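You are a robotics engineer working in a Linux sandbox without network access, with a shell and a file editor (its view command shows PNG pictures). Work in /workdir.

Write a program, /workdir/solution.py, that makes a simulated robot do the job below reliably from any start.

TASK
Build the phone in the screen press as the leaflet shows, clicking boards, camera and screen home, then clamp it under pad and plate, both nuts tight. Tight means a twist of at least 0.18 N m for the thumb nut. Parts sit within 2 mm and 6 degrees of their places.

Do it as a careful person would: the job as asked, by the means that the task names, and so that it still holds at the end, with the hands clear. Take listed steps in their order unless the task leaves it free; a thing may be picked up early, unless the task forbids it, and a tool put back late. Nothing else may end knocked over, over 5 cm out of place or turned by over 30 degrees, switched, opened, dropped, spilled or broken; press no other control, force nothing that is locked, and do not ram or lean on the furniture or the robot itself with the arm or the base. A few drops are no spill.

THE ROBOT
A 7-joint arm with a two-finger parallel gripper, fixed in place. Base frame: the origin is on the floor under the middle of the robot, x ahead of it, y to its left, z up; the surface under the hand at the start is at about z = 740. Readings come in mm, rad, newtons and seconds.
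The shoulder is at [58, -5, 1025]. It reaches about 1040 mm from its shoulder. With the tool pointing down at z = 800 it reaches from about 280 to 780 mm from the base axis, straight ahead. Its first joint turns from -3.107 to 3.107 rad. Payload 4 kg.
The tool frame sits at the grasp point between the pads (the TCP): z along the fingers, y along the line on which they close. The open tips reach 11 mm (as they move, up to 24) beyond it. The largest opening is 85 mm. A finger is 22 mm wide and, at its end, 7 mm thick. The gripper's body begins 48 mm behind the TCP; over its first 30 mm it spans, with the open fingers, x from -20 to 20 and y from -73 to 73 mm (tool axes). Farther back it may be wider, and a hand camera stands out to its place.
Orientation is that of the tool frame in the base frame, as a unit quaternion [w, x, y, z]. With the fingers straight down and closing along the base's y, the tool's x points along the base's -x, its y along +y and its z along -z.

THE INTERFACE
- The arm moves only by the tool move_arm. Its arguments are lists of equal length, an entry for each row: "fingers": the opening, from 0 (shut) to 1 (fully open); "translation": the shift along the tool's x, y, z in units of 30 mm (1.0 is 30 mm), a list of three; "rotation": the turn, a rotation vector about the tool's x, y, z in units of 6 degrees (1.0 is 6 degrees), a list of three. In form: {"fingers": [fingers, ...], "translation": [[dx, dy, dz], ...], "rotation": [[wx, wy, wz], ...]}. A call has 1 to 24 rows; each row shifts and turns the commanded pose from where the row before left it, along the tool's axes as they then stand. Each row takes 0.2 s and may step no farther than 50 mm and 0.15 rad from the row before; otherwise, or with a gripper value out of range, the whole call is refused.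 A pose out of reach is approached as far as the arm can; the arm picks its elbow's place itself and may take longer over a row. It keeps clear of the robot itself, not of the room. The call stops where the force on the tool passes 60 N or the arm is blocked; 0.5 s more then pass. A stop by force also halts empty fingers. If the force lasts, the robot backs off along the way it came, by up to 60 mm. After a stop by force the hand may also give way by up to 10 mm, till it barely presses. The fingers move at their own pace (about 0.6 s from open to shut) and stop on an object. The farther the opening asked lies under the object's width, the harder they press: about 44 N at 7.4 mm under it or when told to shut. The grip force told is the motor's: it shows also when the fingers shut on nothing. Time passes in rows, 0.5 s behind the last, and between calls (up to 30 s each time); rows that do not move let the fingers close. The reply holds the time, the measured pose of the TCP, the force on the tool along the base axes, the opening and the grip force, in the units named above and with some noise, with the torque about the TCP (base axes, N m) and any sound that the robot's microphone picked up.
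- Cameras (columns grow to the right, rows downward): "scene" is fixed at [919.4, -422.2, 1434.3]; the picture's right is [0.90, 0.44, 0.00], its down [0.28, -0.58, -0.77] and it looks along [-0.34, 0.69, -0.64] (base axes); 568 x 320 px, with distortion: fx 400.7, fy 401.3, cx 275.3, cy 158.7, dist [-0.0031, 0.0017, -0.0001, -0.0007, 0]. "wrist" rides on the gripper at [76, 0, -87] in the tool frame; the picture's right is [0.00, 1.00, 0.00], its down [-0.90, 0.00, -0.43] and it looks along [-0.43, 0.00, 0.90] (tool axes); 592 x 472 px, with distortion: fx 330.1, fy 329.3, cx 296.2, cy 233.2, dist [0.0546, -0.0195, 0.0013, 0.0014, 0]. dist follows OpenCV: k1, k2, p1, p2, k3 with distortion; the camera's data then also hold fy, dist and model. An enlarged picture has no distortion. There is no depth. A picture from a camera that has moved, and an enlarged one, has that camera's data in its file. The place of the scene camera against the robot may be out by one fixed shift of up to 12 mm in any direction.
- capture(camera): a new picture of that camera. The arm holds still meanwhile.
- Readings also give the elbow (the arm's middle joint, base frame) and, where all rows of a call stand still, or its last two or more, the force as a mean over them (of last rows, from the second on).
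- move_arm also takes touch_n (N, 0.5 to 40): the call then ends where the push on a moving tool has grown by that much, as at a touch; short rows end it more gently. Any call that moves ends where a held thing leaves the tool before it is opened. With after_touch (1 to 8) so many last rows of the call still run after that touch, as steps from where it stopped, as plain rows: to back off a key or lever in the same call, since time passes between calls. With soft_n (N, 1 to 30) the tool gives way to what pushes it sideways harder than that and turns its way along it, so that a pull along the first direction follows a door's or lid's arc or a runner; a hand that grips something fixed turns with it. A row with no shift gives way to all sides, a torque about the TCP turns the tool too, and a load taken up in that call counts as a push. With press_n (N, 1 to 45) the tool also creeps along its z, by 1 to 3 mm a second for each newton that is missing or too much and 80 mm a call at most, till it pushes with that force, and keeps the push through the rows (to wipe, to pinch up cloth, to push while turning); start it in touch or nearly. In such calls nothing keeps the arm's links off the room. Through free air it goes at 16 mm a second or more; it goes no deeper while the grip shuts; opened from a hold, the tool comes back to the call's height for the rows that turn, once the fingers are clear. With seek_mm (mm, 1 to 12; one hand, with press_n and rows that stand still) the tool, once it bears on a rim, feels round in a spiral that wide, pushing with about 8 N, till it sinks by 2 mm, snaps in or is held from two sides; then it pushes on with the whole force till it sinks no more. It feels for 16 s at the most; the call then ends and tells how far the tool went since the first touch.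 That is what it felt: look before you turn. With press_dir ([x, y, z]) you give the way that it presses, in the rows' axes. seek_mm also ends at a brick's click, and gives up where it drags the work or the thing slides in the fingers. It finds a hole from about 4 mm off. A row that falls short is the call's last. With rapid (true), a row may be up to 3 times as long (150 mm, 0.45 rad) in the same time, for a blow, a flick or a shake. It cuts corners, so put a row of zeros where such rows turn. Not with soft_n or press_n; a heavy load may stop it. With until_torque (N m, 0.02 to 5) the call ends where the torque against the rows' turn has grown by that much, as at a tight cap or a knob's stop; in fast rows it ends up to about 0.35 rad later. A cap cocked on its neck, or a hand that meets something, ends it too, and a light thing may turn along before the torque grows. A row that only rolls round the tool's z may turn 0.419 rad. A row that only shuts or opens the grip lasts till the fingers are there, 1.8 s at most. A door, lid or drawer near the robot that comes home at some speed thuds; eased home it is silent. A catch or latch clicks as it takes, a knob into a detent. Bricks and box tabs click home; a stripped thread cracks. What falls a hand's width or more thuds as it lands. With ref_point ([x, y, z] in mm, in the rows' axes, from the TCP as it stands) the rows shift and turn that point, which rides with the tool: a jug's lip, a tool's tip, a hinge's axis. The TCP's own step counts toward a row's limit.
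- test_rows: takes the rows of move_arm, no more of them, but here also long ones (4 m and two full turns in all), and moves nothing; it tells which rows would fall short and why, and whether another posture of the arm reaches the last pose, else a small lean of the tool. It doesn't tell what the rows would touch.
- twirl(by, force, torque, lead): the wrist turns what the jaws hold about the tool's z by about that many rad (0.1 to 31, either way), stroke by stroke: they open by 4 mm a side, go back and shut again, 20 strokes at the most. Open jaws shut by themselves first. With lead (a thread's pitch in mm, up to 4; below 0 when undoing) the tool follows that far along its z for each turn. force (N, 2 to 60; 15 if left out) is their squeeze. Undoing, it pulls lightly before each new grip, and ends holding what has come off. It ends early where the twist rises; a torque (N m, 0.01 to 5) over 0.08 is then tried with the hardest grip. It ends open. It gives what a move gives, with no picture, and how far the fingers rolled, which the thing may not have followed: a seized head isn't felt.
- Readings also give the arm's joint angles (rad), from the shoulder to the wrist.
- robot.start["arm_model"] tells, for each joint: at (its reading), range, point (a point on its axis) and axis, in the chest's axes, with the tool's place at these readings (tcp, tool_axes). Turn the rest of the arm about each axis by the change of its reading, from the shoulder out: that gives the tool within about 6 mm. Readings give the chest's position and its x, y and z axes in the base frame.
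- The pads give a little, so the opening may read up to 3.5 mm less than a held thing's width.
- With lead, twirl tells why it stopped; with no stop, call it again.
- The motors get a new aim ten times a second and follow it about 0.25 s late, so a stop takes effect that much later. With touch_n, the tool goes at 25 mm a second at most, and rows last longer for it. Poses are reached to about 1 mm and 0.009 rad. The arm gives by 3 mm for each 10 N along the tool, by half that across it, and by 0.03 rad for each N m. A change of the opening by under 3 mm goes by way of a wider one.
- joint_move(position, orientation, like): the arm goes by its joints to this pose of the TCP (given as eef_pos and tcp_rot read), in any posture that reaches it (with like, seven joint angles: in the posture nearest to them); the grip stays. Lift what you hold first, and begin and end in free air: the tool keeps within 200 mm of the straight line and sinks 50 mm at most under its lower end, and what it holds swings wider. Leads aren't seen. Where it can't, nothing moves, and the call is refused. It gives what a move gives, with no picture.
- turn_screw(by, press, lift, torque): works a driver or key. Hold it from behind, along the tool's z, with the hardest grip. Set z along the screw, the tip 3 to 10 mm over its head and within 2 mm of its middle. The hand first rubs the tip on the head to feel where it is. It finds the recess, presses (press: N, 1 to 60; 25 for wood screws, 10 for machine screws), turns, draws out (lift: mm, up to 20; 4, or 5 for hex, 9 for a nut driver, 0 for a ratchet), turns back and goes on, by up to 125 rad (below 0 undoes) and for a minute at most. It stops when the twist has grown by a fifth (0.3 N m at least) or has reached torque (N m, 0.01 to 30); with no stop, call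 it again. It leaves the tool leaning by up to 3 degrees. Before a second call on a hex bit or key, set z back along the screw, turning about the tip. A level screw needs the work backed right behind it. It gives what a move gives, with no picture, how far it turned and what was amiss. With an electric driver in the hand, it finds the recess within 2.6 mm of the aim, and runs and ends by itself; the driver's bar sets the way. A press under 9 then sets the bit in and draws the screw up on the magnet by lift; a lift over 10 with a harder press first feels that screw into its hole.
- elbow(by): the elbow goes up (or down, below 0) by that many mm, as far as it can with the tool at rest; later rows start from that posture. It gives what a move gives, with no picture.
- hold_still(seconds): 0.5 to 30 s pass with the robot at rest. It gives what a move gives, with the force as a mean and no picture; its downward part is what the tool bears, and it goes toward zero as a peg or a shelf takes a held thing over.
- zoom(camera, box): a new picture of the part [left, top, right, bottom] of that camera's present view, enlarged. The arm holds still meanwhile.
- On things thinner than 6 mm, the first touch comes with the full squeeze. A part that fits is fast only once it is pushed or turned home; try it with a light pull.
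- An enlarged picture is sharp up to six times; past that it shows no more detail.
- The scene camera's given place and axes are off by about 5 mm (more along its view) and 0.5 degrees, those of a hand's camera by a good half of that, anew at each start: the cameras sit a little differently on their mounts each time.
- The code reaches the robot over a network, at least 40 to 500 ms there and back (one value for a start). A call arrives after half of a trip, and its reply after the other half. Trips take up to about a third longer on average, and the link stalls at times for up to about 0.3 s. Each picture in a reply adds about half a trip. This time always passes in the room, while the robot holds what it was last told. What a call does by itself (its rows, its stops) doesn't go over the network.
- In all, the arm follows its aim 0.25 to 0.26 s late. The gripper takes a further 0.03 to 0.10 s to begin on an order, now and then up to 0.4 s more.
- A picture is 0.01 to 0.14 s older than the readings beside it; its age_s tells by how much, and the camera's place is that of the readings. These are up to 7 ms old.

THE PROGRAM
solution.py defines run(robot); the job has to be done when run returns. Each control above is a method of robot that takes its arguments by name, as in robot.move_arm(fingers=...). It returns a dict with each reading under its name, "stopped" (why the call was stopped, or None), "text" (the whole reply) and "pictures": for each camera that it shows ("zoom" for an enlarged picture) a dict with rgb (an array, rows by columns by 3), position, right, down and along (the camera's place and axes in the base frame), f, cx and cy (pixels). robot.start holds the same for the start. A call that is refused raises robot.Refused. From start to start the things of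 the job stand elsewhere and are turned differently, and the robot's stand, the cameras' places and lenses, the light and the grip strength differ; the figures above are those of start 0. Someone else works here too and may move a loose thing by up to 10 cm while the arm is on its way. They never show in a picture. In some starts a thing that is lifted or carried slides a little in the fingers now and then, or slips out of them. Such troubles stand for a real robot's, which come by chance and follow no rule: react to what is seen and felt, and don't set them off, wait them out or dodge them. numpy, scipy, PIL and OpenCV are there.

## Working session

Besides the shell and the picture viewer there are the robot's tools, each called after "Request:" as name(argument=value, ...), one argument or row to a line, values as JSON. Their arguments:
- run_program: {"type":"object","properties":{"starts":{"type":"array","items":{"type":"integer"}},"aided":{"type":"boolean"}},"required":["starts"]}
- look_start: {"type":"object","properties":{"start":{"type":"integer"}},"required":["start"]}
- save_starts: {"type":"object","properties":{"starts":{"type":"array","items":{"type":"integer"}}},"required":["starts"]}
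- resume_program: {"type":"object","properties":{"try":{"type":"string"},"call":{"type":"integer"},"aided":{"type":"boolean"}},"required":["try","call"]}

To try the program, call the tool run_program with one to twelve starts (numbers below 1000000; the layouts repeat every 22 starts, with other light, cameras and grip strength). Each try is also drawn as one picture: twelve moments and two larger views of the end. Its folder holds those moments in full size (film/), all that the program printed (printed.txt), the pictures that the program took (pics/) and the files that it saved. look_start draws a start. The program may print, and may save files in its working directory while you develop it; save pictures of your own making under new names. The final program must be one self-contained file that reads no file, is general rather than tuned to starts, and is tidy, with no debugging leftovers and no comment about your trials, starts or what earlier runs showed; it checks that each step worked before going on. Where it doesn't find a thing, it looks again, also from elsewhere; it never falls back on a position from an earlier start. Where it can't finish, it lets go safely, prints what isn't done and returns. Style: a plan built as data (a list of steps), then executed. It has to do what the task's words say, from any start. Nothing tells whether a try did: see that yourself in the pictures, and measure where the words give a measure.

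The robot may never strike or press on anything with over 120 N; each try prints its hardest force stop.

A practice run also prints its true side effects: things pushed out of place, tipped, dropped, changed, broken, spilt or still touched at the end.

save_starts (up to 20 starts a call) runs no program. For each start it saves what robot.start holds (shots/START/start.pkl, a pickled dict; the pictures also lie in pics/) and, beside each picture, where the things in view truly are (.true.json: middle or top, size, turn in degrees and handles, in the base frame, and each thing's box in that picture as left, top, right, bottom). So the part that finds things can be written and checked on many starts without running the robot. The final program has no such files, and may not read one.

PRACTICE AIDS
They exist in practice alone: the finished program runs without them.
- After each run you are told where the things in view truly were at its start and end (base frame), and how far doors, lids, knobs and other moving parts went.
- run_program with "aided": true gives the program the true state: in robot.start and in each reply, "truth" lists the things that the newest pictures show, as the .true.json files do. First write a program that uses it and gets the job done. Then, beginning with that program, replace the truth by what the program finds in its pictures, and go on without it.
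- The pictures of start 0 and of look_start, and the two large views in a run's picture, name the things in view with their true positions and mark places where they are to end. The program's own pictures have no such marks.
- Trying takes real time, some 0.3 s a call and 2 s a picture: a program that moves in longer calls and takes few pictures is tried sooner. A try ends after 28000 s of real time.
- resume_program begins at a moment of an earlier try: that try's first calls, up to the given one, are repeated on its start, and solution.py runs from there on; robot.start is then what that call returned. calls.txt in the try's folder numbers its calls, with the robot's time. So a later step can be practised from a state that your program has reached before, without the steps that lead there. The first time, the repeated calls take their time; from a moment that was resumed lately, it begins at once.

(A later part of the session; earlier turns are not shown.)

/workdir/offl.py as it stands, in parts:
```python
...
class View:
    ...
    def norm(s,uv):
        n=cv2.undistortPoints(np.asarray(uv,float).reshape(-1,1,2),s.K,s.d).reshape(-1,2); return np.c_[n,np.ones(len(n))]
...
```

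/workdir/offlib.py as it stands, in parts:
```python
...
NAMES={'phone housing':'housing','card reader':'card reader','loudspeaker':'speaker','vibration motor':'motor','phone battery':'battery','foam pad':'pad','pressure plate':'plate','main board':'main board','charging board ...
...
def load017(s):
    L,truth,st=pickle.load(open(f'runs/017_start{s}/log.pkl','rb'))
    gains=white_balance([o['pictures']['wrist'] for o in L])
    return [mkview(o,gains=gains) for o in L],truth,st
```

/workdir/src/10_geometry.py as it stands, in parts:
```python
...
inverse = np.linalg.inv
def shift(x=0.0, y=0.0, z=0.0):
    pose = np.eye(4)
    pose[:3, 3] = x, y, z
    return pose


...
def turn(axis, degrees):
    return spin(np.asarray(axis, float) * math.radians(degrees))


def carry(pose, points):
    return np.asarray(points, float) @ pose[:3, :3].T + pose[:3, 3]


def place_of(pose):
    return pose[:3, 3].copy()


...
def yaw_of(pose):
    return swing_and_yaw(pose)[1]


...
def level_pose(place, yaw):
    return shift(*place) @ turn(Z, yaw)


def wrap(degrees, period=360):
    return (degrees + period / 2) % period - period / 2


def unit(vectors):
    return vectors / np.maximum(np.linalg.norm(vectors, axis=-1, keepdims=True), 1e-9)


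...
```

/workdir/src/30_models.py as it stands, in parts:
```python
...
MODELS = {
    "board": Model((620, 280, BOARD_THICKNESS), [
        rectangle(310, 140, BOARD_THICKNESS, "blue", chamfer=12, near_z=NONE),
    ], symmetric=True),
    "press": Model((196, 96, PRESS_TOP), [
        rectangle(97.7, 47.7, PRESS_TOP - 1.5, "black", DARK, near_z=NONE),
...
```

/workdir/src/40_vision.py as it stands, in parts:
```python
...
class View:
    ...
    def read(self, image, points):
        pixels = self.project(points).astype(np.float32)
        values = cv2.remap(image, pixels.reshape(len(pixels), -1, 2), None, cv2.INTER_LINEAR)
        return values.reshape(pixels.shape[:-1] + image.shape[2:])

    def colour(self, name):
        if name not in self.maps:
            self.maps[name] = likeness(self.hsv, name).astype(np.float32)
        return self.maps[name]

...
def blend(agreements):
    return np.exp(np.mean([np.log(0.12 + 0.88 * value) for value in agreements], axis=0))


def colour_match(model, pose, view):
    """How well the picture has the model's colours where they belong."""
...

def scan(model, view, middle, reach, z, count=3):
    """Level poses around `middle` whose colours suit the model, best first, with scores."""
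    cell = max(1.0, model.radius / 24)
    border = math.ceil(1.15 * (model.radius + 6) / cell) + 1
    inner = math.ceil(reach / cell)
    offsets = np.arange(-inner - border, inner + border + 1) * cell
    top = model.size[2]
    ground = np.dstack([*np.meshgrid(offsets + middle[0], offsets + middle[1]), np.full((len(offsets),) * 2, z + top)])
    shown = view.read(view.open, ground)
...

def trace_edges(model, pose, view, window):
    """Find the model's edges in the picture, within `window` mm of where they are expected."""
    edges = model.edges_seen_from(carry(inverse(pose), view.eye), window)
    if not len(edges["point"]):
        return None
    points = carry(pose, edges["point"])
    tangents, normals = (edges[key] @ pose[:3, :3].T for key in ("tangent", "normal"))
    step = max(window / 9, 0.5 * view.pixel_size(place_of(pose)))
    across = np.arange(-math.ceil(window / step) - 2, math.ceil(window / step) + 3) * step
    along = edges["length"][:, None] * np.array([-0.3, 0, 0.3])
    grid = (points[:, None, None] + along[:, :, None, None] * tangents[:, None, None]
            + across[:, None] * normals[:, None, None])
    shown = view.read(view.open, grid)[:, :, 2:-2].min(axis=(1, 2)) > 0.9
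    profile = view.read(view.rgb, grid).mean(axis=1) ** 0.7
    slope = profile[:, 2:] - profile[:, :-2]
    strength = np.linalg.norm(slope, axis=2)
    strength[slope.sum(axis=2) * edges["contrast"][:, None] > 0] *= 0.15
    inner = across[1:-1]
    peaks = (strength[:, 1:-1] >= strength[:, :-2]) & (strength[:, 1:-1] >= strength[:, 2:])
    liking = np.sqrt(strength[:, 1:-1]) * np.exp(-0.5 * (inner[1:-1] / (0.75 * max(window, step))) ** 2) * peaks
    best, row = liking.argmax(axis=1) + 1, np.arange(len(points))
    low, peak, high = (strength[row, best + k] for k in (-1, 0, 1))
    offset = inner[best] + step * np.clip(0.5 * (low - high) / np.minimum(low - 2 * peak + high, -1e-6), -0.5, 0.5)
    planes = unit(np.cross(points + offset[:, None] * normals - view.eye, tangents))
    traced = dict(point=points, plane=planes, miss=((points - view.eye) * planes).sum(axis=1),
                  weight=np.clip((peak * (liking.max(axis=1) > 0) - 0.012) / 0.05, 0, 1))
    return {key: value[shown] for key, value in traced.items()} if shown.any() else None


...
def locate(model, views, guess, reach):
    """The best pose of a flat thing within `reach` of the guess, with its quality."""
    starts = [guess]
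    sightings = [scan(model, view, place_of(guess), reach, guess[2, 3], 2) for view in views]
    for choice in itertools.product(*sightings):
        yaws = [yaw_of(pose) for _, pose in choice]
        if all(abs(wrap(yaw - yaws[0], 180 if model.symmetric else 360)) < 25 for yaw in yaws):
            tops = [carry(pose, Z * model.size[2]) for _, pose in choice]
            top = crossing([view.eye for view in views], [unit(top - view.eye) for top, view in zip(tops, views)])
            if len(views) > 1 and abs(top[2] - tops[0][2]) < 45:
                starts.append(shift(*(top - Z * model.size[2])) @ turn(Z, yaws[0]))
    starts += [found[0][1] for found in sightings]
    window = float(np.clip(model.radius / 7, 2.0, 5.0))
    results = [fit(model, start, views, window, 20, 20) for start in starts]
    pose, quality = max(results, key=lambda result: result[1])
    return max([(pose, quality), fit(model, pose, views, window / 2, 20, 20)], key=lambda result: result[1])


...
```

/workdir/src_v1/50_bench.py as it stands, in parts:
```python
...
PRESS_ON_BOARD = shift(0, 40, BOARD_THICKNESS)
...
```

View /workdir/v/a.png

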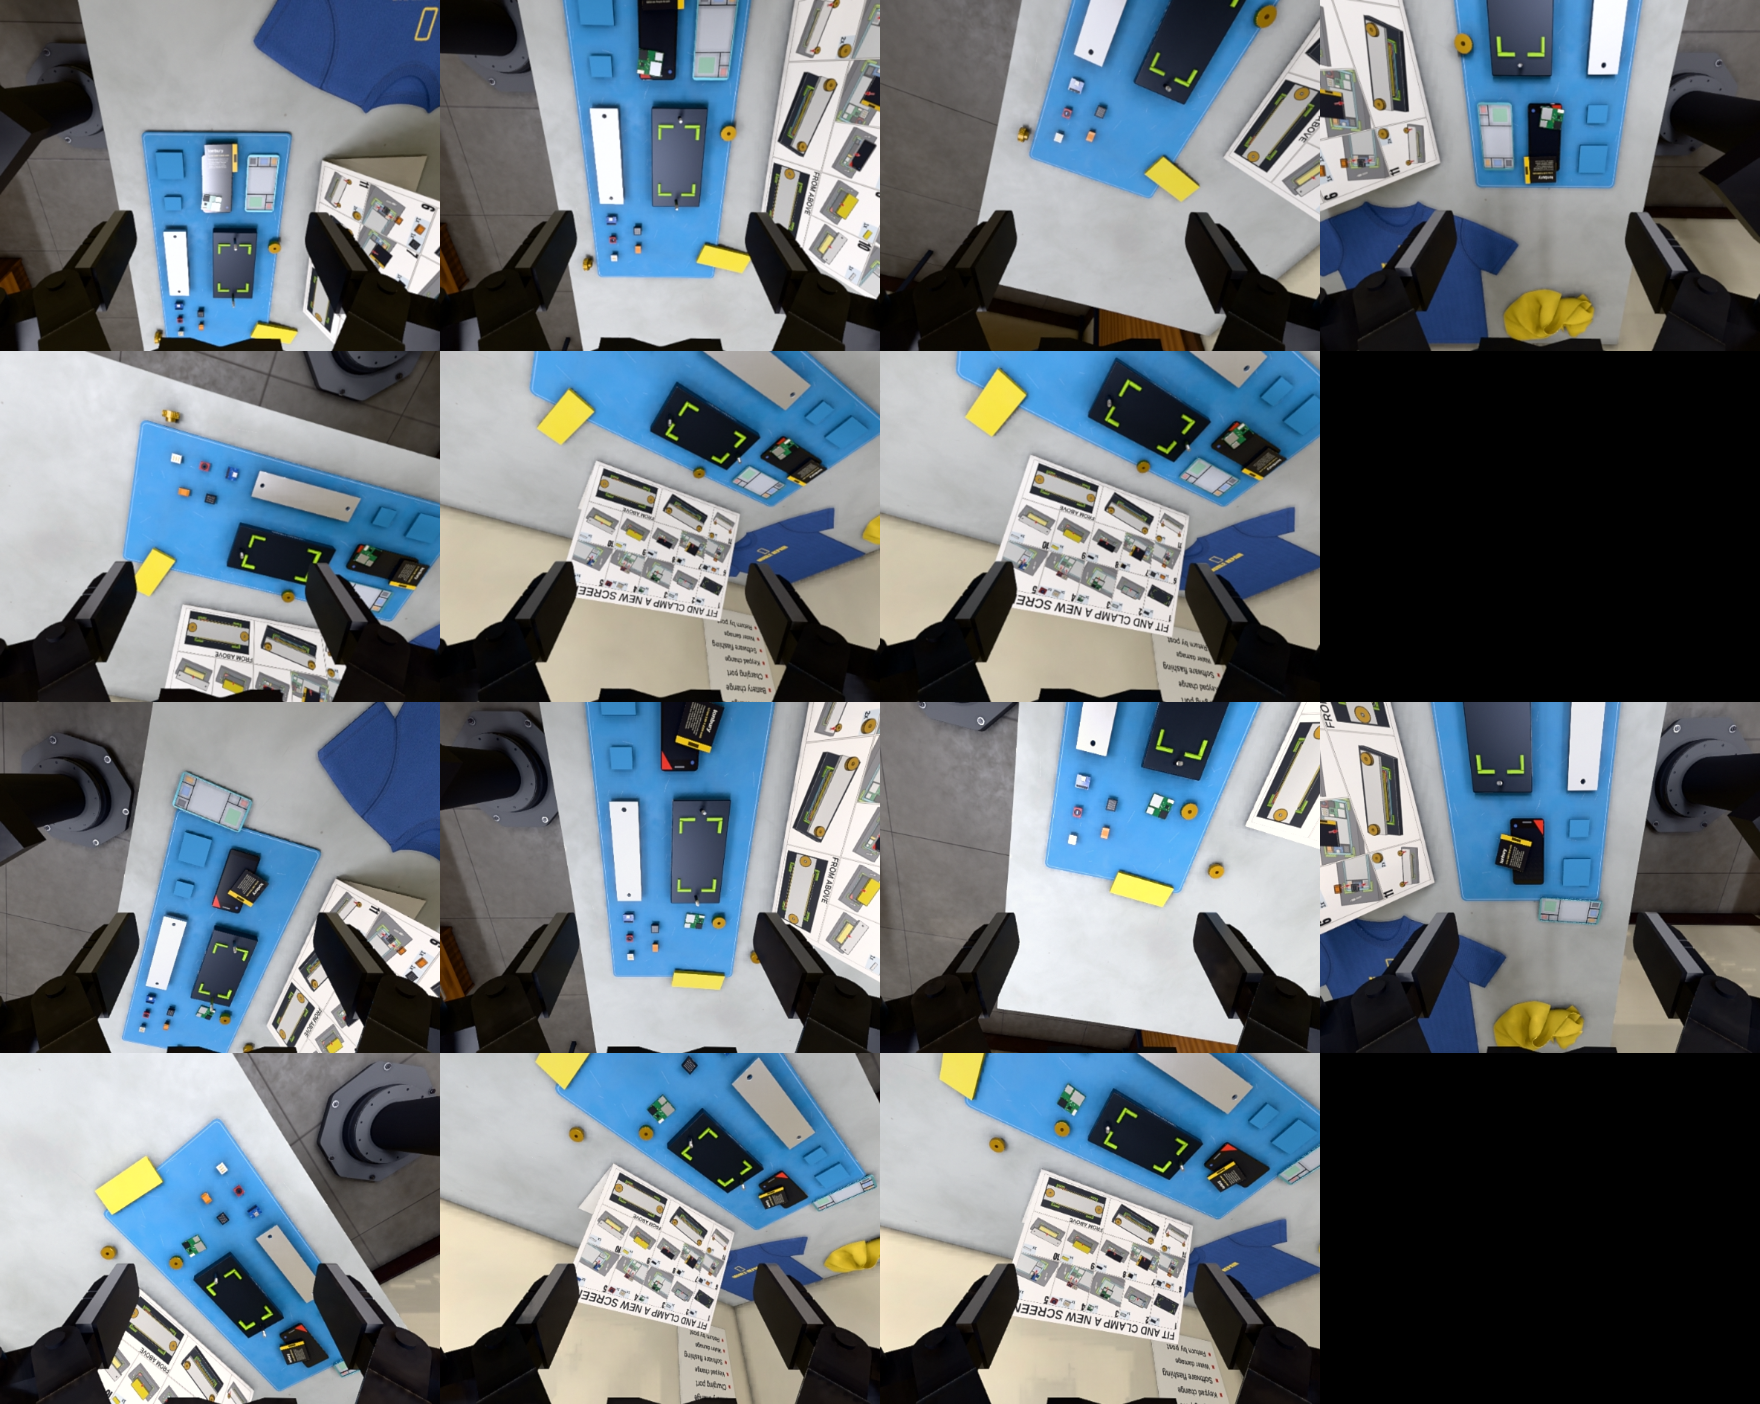

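```bash
cd /workdir; sed -i 's/^LEAFLET = .*/LEAFLET = (420.0, 306.0)/' src/30_models.py; python - <<'E'
f='src/40_vision.py'; s=open(f).read()
a=s.index("def scan("); b=s.index("def trace_edges")
s=s[:a]+'''def scan(model, views, frame, reach, count, finest=1.0):
    """Level poses within `reach` of the frame whose colours suit the model, best first, with scores."""
    cell = max(finest, model.radius / 24)
    border = math.ceil(1.15 * (model.radius + 6) / cell) + 1
    nx, ny = np.ceil(np.broadcast_to(reach, 2) / cell).astype(int)
    xs, ys = np.meshgrid(*(np.arange(-n - border, n + border + 1) * cell for n in (nx, ny)))
    ground = carry(frame, np.dstack([xs, ys, np.full(xs.shape, model.size[2])]))
    period = 180 if model.symmetric else 360
    yaws = np.arange(0, 1 if isinstance(model, Nut) else period, np.clip(round(90 * cell / model.radius), 5, 15))
    scores, weights = np.zeros((len(yaws), 2 * ny + 1, 2 * nx + 1), np.float32), 0.02
    for view in views:
        shown = view.read(view.open, ground)
        layers = [view.read(view.colour(name), ground) for name, _, _ in model.colours]
        layers = [cv2.blur(layer if wanted else 1 - layer, (2, 2), anchor=(0, 0)) * shown + 0.2 * (1 - shown)
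                  for layer, (_, wanted, _) in zip(layers, model.colours)]
        weight = (cv2.blur(shown, (border, border)) * unit(view.eye - ground)[..., 2])[border:-border, border:-border] ** 4
        weights = weights + weight
        for score, yaw in zip(scores, yaws):
            agreements = []
            for layer, (_, _, points) in zip(layers, model.colours):
                cells = np.floor(carry(turn(Z, yaw), points)[:, :2] / cell).astype(int) + border
                agreements.append(sum(layer[j:j + 2 * ny + 1, i:i + 2 * nx + 1] for i, j in cells) / len(cells))
            parallax = np.ones((2 * int(5 / cell) + 1,) * 2) if len(views) > 1 else np.ones((1, 1))
            score += weight * cv2.blur(cv2.dilate(blend(agreements), parallax), parallax.shape)
    scores /= weights
    found = []
    apart = math.ceil(max(model.size[:2].min() / 2, 12 * (len(views) > 1)) / cell)
    for _ in range(count):
        k, j, i = np.unravel_index(scores.argmax(), scores.shape)
        found.append((float(scores[k, j, i]), frame @ level_pose(((i - nx) * cell, (j - ny) * cell, 0), yaws[k])))
        alike = abs(wrap(yaws - yaws[k], period)) < (50 if len(views) == 1 else 360)
        scores[alike, max(j - apart, 0):j + apart + 1, max(i - apart, 0):i + apart + 1] = 0
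    return found


'''+s[b:]
s=s.replace("scan(model, view, place_of(guess), reach, guess[2, 3], 2)","scan(model, [view], level_pose(place_of(guess), yaw_of(guess)), reach, 2)")
s=s.replace("starts.append(shift(*(top - Z * model.size[2])) @ turn(Z, yaws[0]))","starts.append(level_pose(top - Z * model.size[2], yaws[0]))")
open(f,'w').write(s)
E
cat > t12.py <<'E'
from offlib import *
import time
for s in range(10):
    vs,truth,st=load017(s); t0=time.time()
    pr=[t for t in truth if t['name']=='screen press'][0]; B=shift(*pr['centre'][:2],746)@turn(Z,-45)@inverse(PRESS_ON_BOARD)
    o=f'{s} '
    for n in ['housing','main board','card reader','camera','charging board','motor','speaker','battery','screen','pad','plate','nut']:
        m=MODELS[n]; c=scan(m,vs,B@shift(z=8),(470,270),6,2.0)
        T=[t for t in truth if NAMES.get(t['name'])==n]; o+=f'{n[:4]} '
        ok=[min(np.linalg.norm(place_of(p)[:2]-t['centre'][:2]) for t in T)<14 for a,p in c]
        for k,((a,p),g) in enumerate(zip(c,ok)):
            if g: o+=f"#{k}:{a:.2f}" +(f"(y{wrap(yaw_of(p)-T[0]['yaw'],180 if m.symmetric else 360):.0f})" if n!='nut' and abs(wrap(yaw_of(p)-T[0]['yaw'],180 if m.symmetric else 360))>15 else '')
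        o+=f"/{max(a for (a,p),g in zip(c,ok) if not g):.2f} "
    print(o,round(time.time()-t0))
E
python t12.py
```

```text
0 hous #0:0.73/0.37 main #0:0.84/0.64 card /0.68 came /0.52 char /0.66 moto #0:0.91#3:0.61/0.64 spea /0.83 batt #0:0.75/0.56 scre #0:0.67/0.45 pad #0:0.95/0.82 plat #0:0.92/0.82 nut #0:0.98#2:0.90/0.91  15
1 hous #0:0.74/0.33 main #0:0.88/0.74 card /0.65 came #2:0.57/0.63 char /0.69 moto #0:0.87(y-30)#1:0.60(y-30)/0.59 spea /0.86 batt #0:0.64/0.58 scre #0:0.70/0.46 pad #0:0.97/0.81 plat #0:0.89/0.80 nut #0:0.95#1:0.89/0.88  13
2 hous #0:0.65/0.36 main #0:0.80/0.63 card /0.65 came /0.60 char /0.70 moto #0:0.81(y-30)#4:0.55(y60)/0.61 spea /0.78 batt #0:0.82/0.62 scre #4:0.43/0.46 pad #0:0.95/0.79 plat #0:0.88/0.79 nut #0:0.94#1:0.87/0.83  13
3 hous #0:0.69/0.34 main #0:0.77/0.65 card /0.65 came /0.63 char /0.68 moto #0:0.87(y-30)/0.64 spea /0.84 batt #0:0.68/0.57 scre #0:0.74/0.48 pad #0:0.95/0.79 plat #0:0.90/0.81 nut #0:0.96#1:0.91/0.87  12
4 hous #0:0.78/0.35 main #0:0.86/0.73 card /0.67 came /0.64 char /0.74 moto #0:0.90#5:0.59(y-30)/0.63 spea /0.83 batt #0:0.79/0.57 scre #0:0.81/0.46 pad #0:0.93/0.81 plat #0:0.90/0.81 nut #0:0.96#1:0.92/0.85  12
5 hous #0:0.72/0.32 main #0:0.88/0.59 card /0.67 came /0.67 char /0.59 moto #0:0.89#1:0.65(y-30)/0.63 spea /0.81 batt #0:0.74/0.67 scre #0:0.84/0.50 pad #0:0.95/0.83 plat #0:0.88/0.80 nut #0:0.98#1:0.93/0.86  13
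6 hous #0:0.53/0.36 main #0:0.91/0.74 card /0.67 came #4:0.57/0.68 char #0:0.67/0.60 moto #0:0.91#3:0.64(y-30)/0.68 spea /0.86 batt #0:0.82/0.59 scre #0:0.84/0.49 pad #0:0.91/0.79 plat #0:0.92/0.81 nut #0:0.96#2:0.94/0.94  13
7 hous #0:0.59/0.40 main #0:0.93/0.77 card /0.68 came #5:0.51/0.64 char /0.72 moto #0:0.89(y-30)#3:0.60(y-30)/0.69 spea /0.85 batt #2:0.60/0.65 scre #0:0.88/0.49 pad #0:0.96/0.83 plat #0:0.88/0.82 nut #0:0.96#1:0.95/0.86  13
8 hous #0:0.64/0.34 main #0:0.89/0.62 card /0.63 came #4:0.53/0.64 char #0:0.59/0.58 moto #0:0.85(y-30)/0.66 spea /0.84 batt #0:0.64/0.63 scre #0:0.74/0.47 pad #0:0.95/0.79 plat #0:0.89/0.80 nut #0:0.92#1:0.90/0.88  15
9 hous #0:0.75/0.33 main #0:0.92/0.68 card /0.67 came #4:0.53/0.63 char /0.59 moto #0:0.90(y-30)#2:0.65/0.65 spea /0.84 batt #0:0.69/0.57 scre #0:0.74/0.46 pad #0:0.99/0.85 plat #0:0.87/0.81 nut #0:0.96#2:0.93/0.93  15
```

```bash
cd /workdir; cat > t13.py <<'E'
from offlib import *
# colours of small parts' groups at the true pose in the survey views
for s in (0,3,5,6,8):
    vs,truth,st=load017(s); o=f'{s} '
    for n in ['card reader','camera','charging board','speaker']:
        m=MODELS[n]; t=[t for t in truth if NAMES.get(t['name'])==n][0]
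        v=vs[4]; best=(0,)
        for dx in np.arange(-6,6.1,1):
            for dy in np.arange(-6,6.1,1):
                p=shift(*t['centre'])@shift(dx,dy,-2.5)@turn(Z,t['yaw']); c=colour_match(m,p,v)
                if c>best[0]: best=c,p
        p=best[1]; o+=f'| {n[:4]} {best[0]:.2f} '
        for name,w,pts in m.colours:
            h=np.median(v.read(v.hsv,carry(p,pts)),axis=0)
            o+=f"{name}{'' if w else '!'}:{v.read(v.colour(name),carry(p,pts)).mean():.2f}({h[0]:.0f},{h[1]:.2f},{h[2]:.2f}) "
    print(o)
E
python t13.py
```

```text
0 | card 0.77 pale:1.00(196,0.04,1.00) straw:0.38(42,0.14,0.96) pale!:0.00(209,0.62,0.80) | came 0.58 black:0.20(323,0.32,0.36) red:0.61(343,0.44,0.68) red!:0.00(208,0.67,0.81) | char 0.59 black:0.02(220,0.54,0.40) navy:0.95(217,0.77,0.71) pale:0.98(226,0.09,0.99) navy!:0.04(207,0.70,0.77) | spea 0.80 black:0.60(213,0.52,0.30) black!:0.00(207,0.67,0.75) 
3 | card 0.54 pale:1.00(157,0.02,1.00) straw:0.04(60,0.08,0.98) pale!:0.00(209,0.59,0.95) | came 0.58 black:0.21(326,0.36,0.43) red:0.60(347,0.47,0.74) red!:0.00(209,0.63,0.92) | char 0.62 black:0.07(219,0.63,0.38) navy:0.93(217,0.76,0.82) pale:0.95(225,0.10,0.94) navy!:0.12(208,0.66,0.91) | spea 0.88 black:0.75(212,0.64,0.26) black!:0.00(207,0.68,0.79) 
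5 | card 0.95 pale:1.00(107,0.05,0.99) straw:0.84(39,0.20,0.91) pale!:0.00(208,0.65,0.80) | came 0.84 black:0.67(325,0.45,0.27) red:0.82(348,0.55,0.61) red!:0.00(208,0.69,0.77) | char 0.84 black:0.54(219,0.79,0.29) navy:0.87(216,0.81,0.68) pale:0.97(228,0.09,0.72) navy!:0.02(207,0.72,0.74) | spea 0.86 black:0.70(214,0.53,0.26) black!:0.00(207,0.70,0.73) 
6 | card 0.87 pale:0.96(217,0.08,0.92) straw:0.63(41,0.17,0.77) pale!:0.00(209,0.65,0.68) | came 0.92 black:0.87(294,0.37,0.23) red:0.85(352,0.52,0.54) red!:0.00(208,0.69,0.66) | char 0.92 black:0.87(219,0.54,0.23) navy:0.91(216,0.84,0.57) pale:0.95(227,0.10,0.68) navy!:0.09(208,0.73,0.63) | spea 1.00 black:0.99(209,0.64,0.13) black!:0.00(207,0.72,0.60) 
8 | card 0.83 pale:0.97(209,0.13,1.02) straw:0.54(42,0.16,0.84) pale!:0.00(209,0.65,0.71) | came 0.87 black:0.77(337,0.50,0.24) red:0.79(349,0.56,0.53) red!:0.00(208,0.69,0.70) | char 0.90 black:0.87(222,0.67,0.23) navy:0.90(216,0.83,0.60) pale:0.87(222,0.15,0.67) navy!:0.08(208,0.72,0.68) | spea 0.99 black:0.98(213,0.66,0.15) black!:0.00(207,0.74,0.59) 
```

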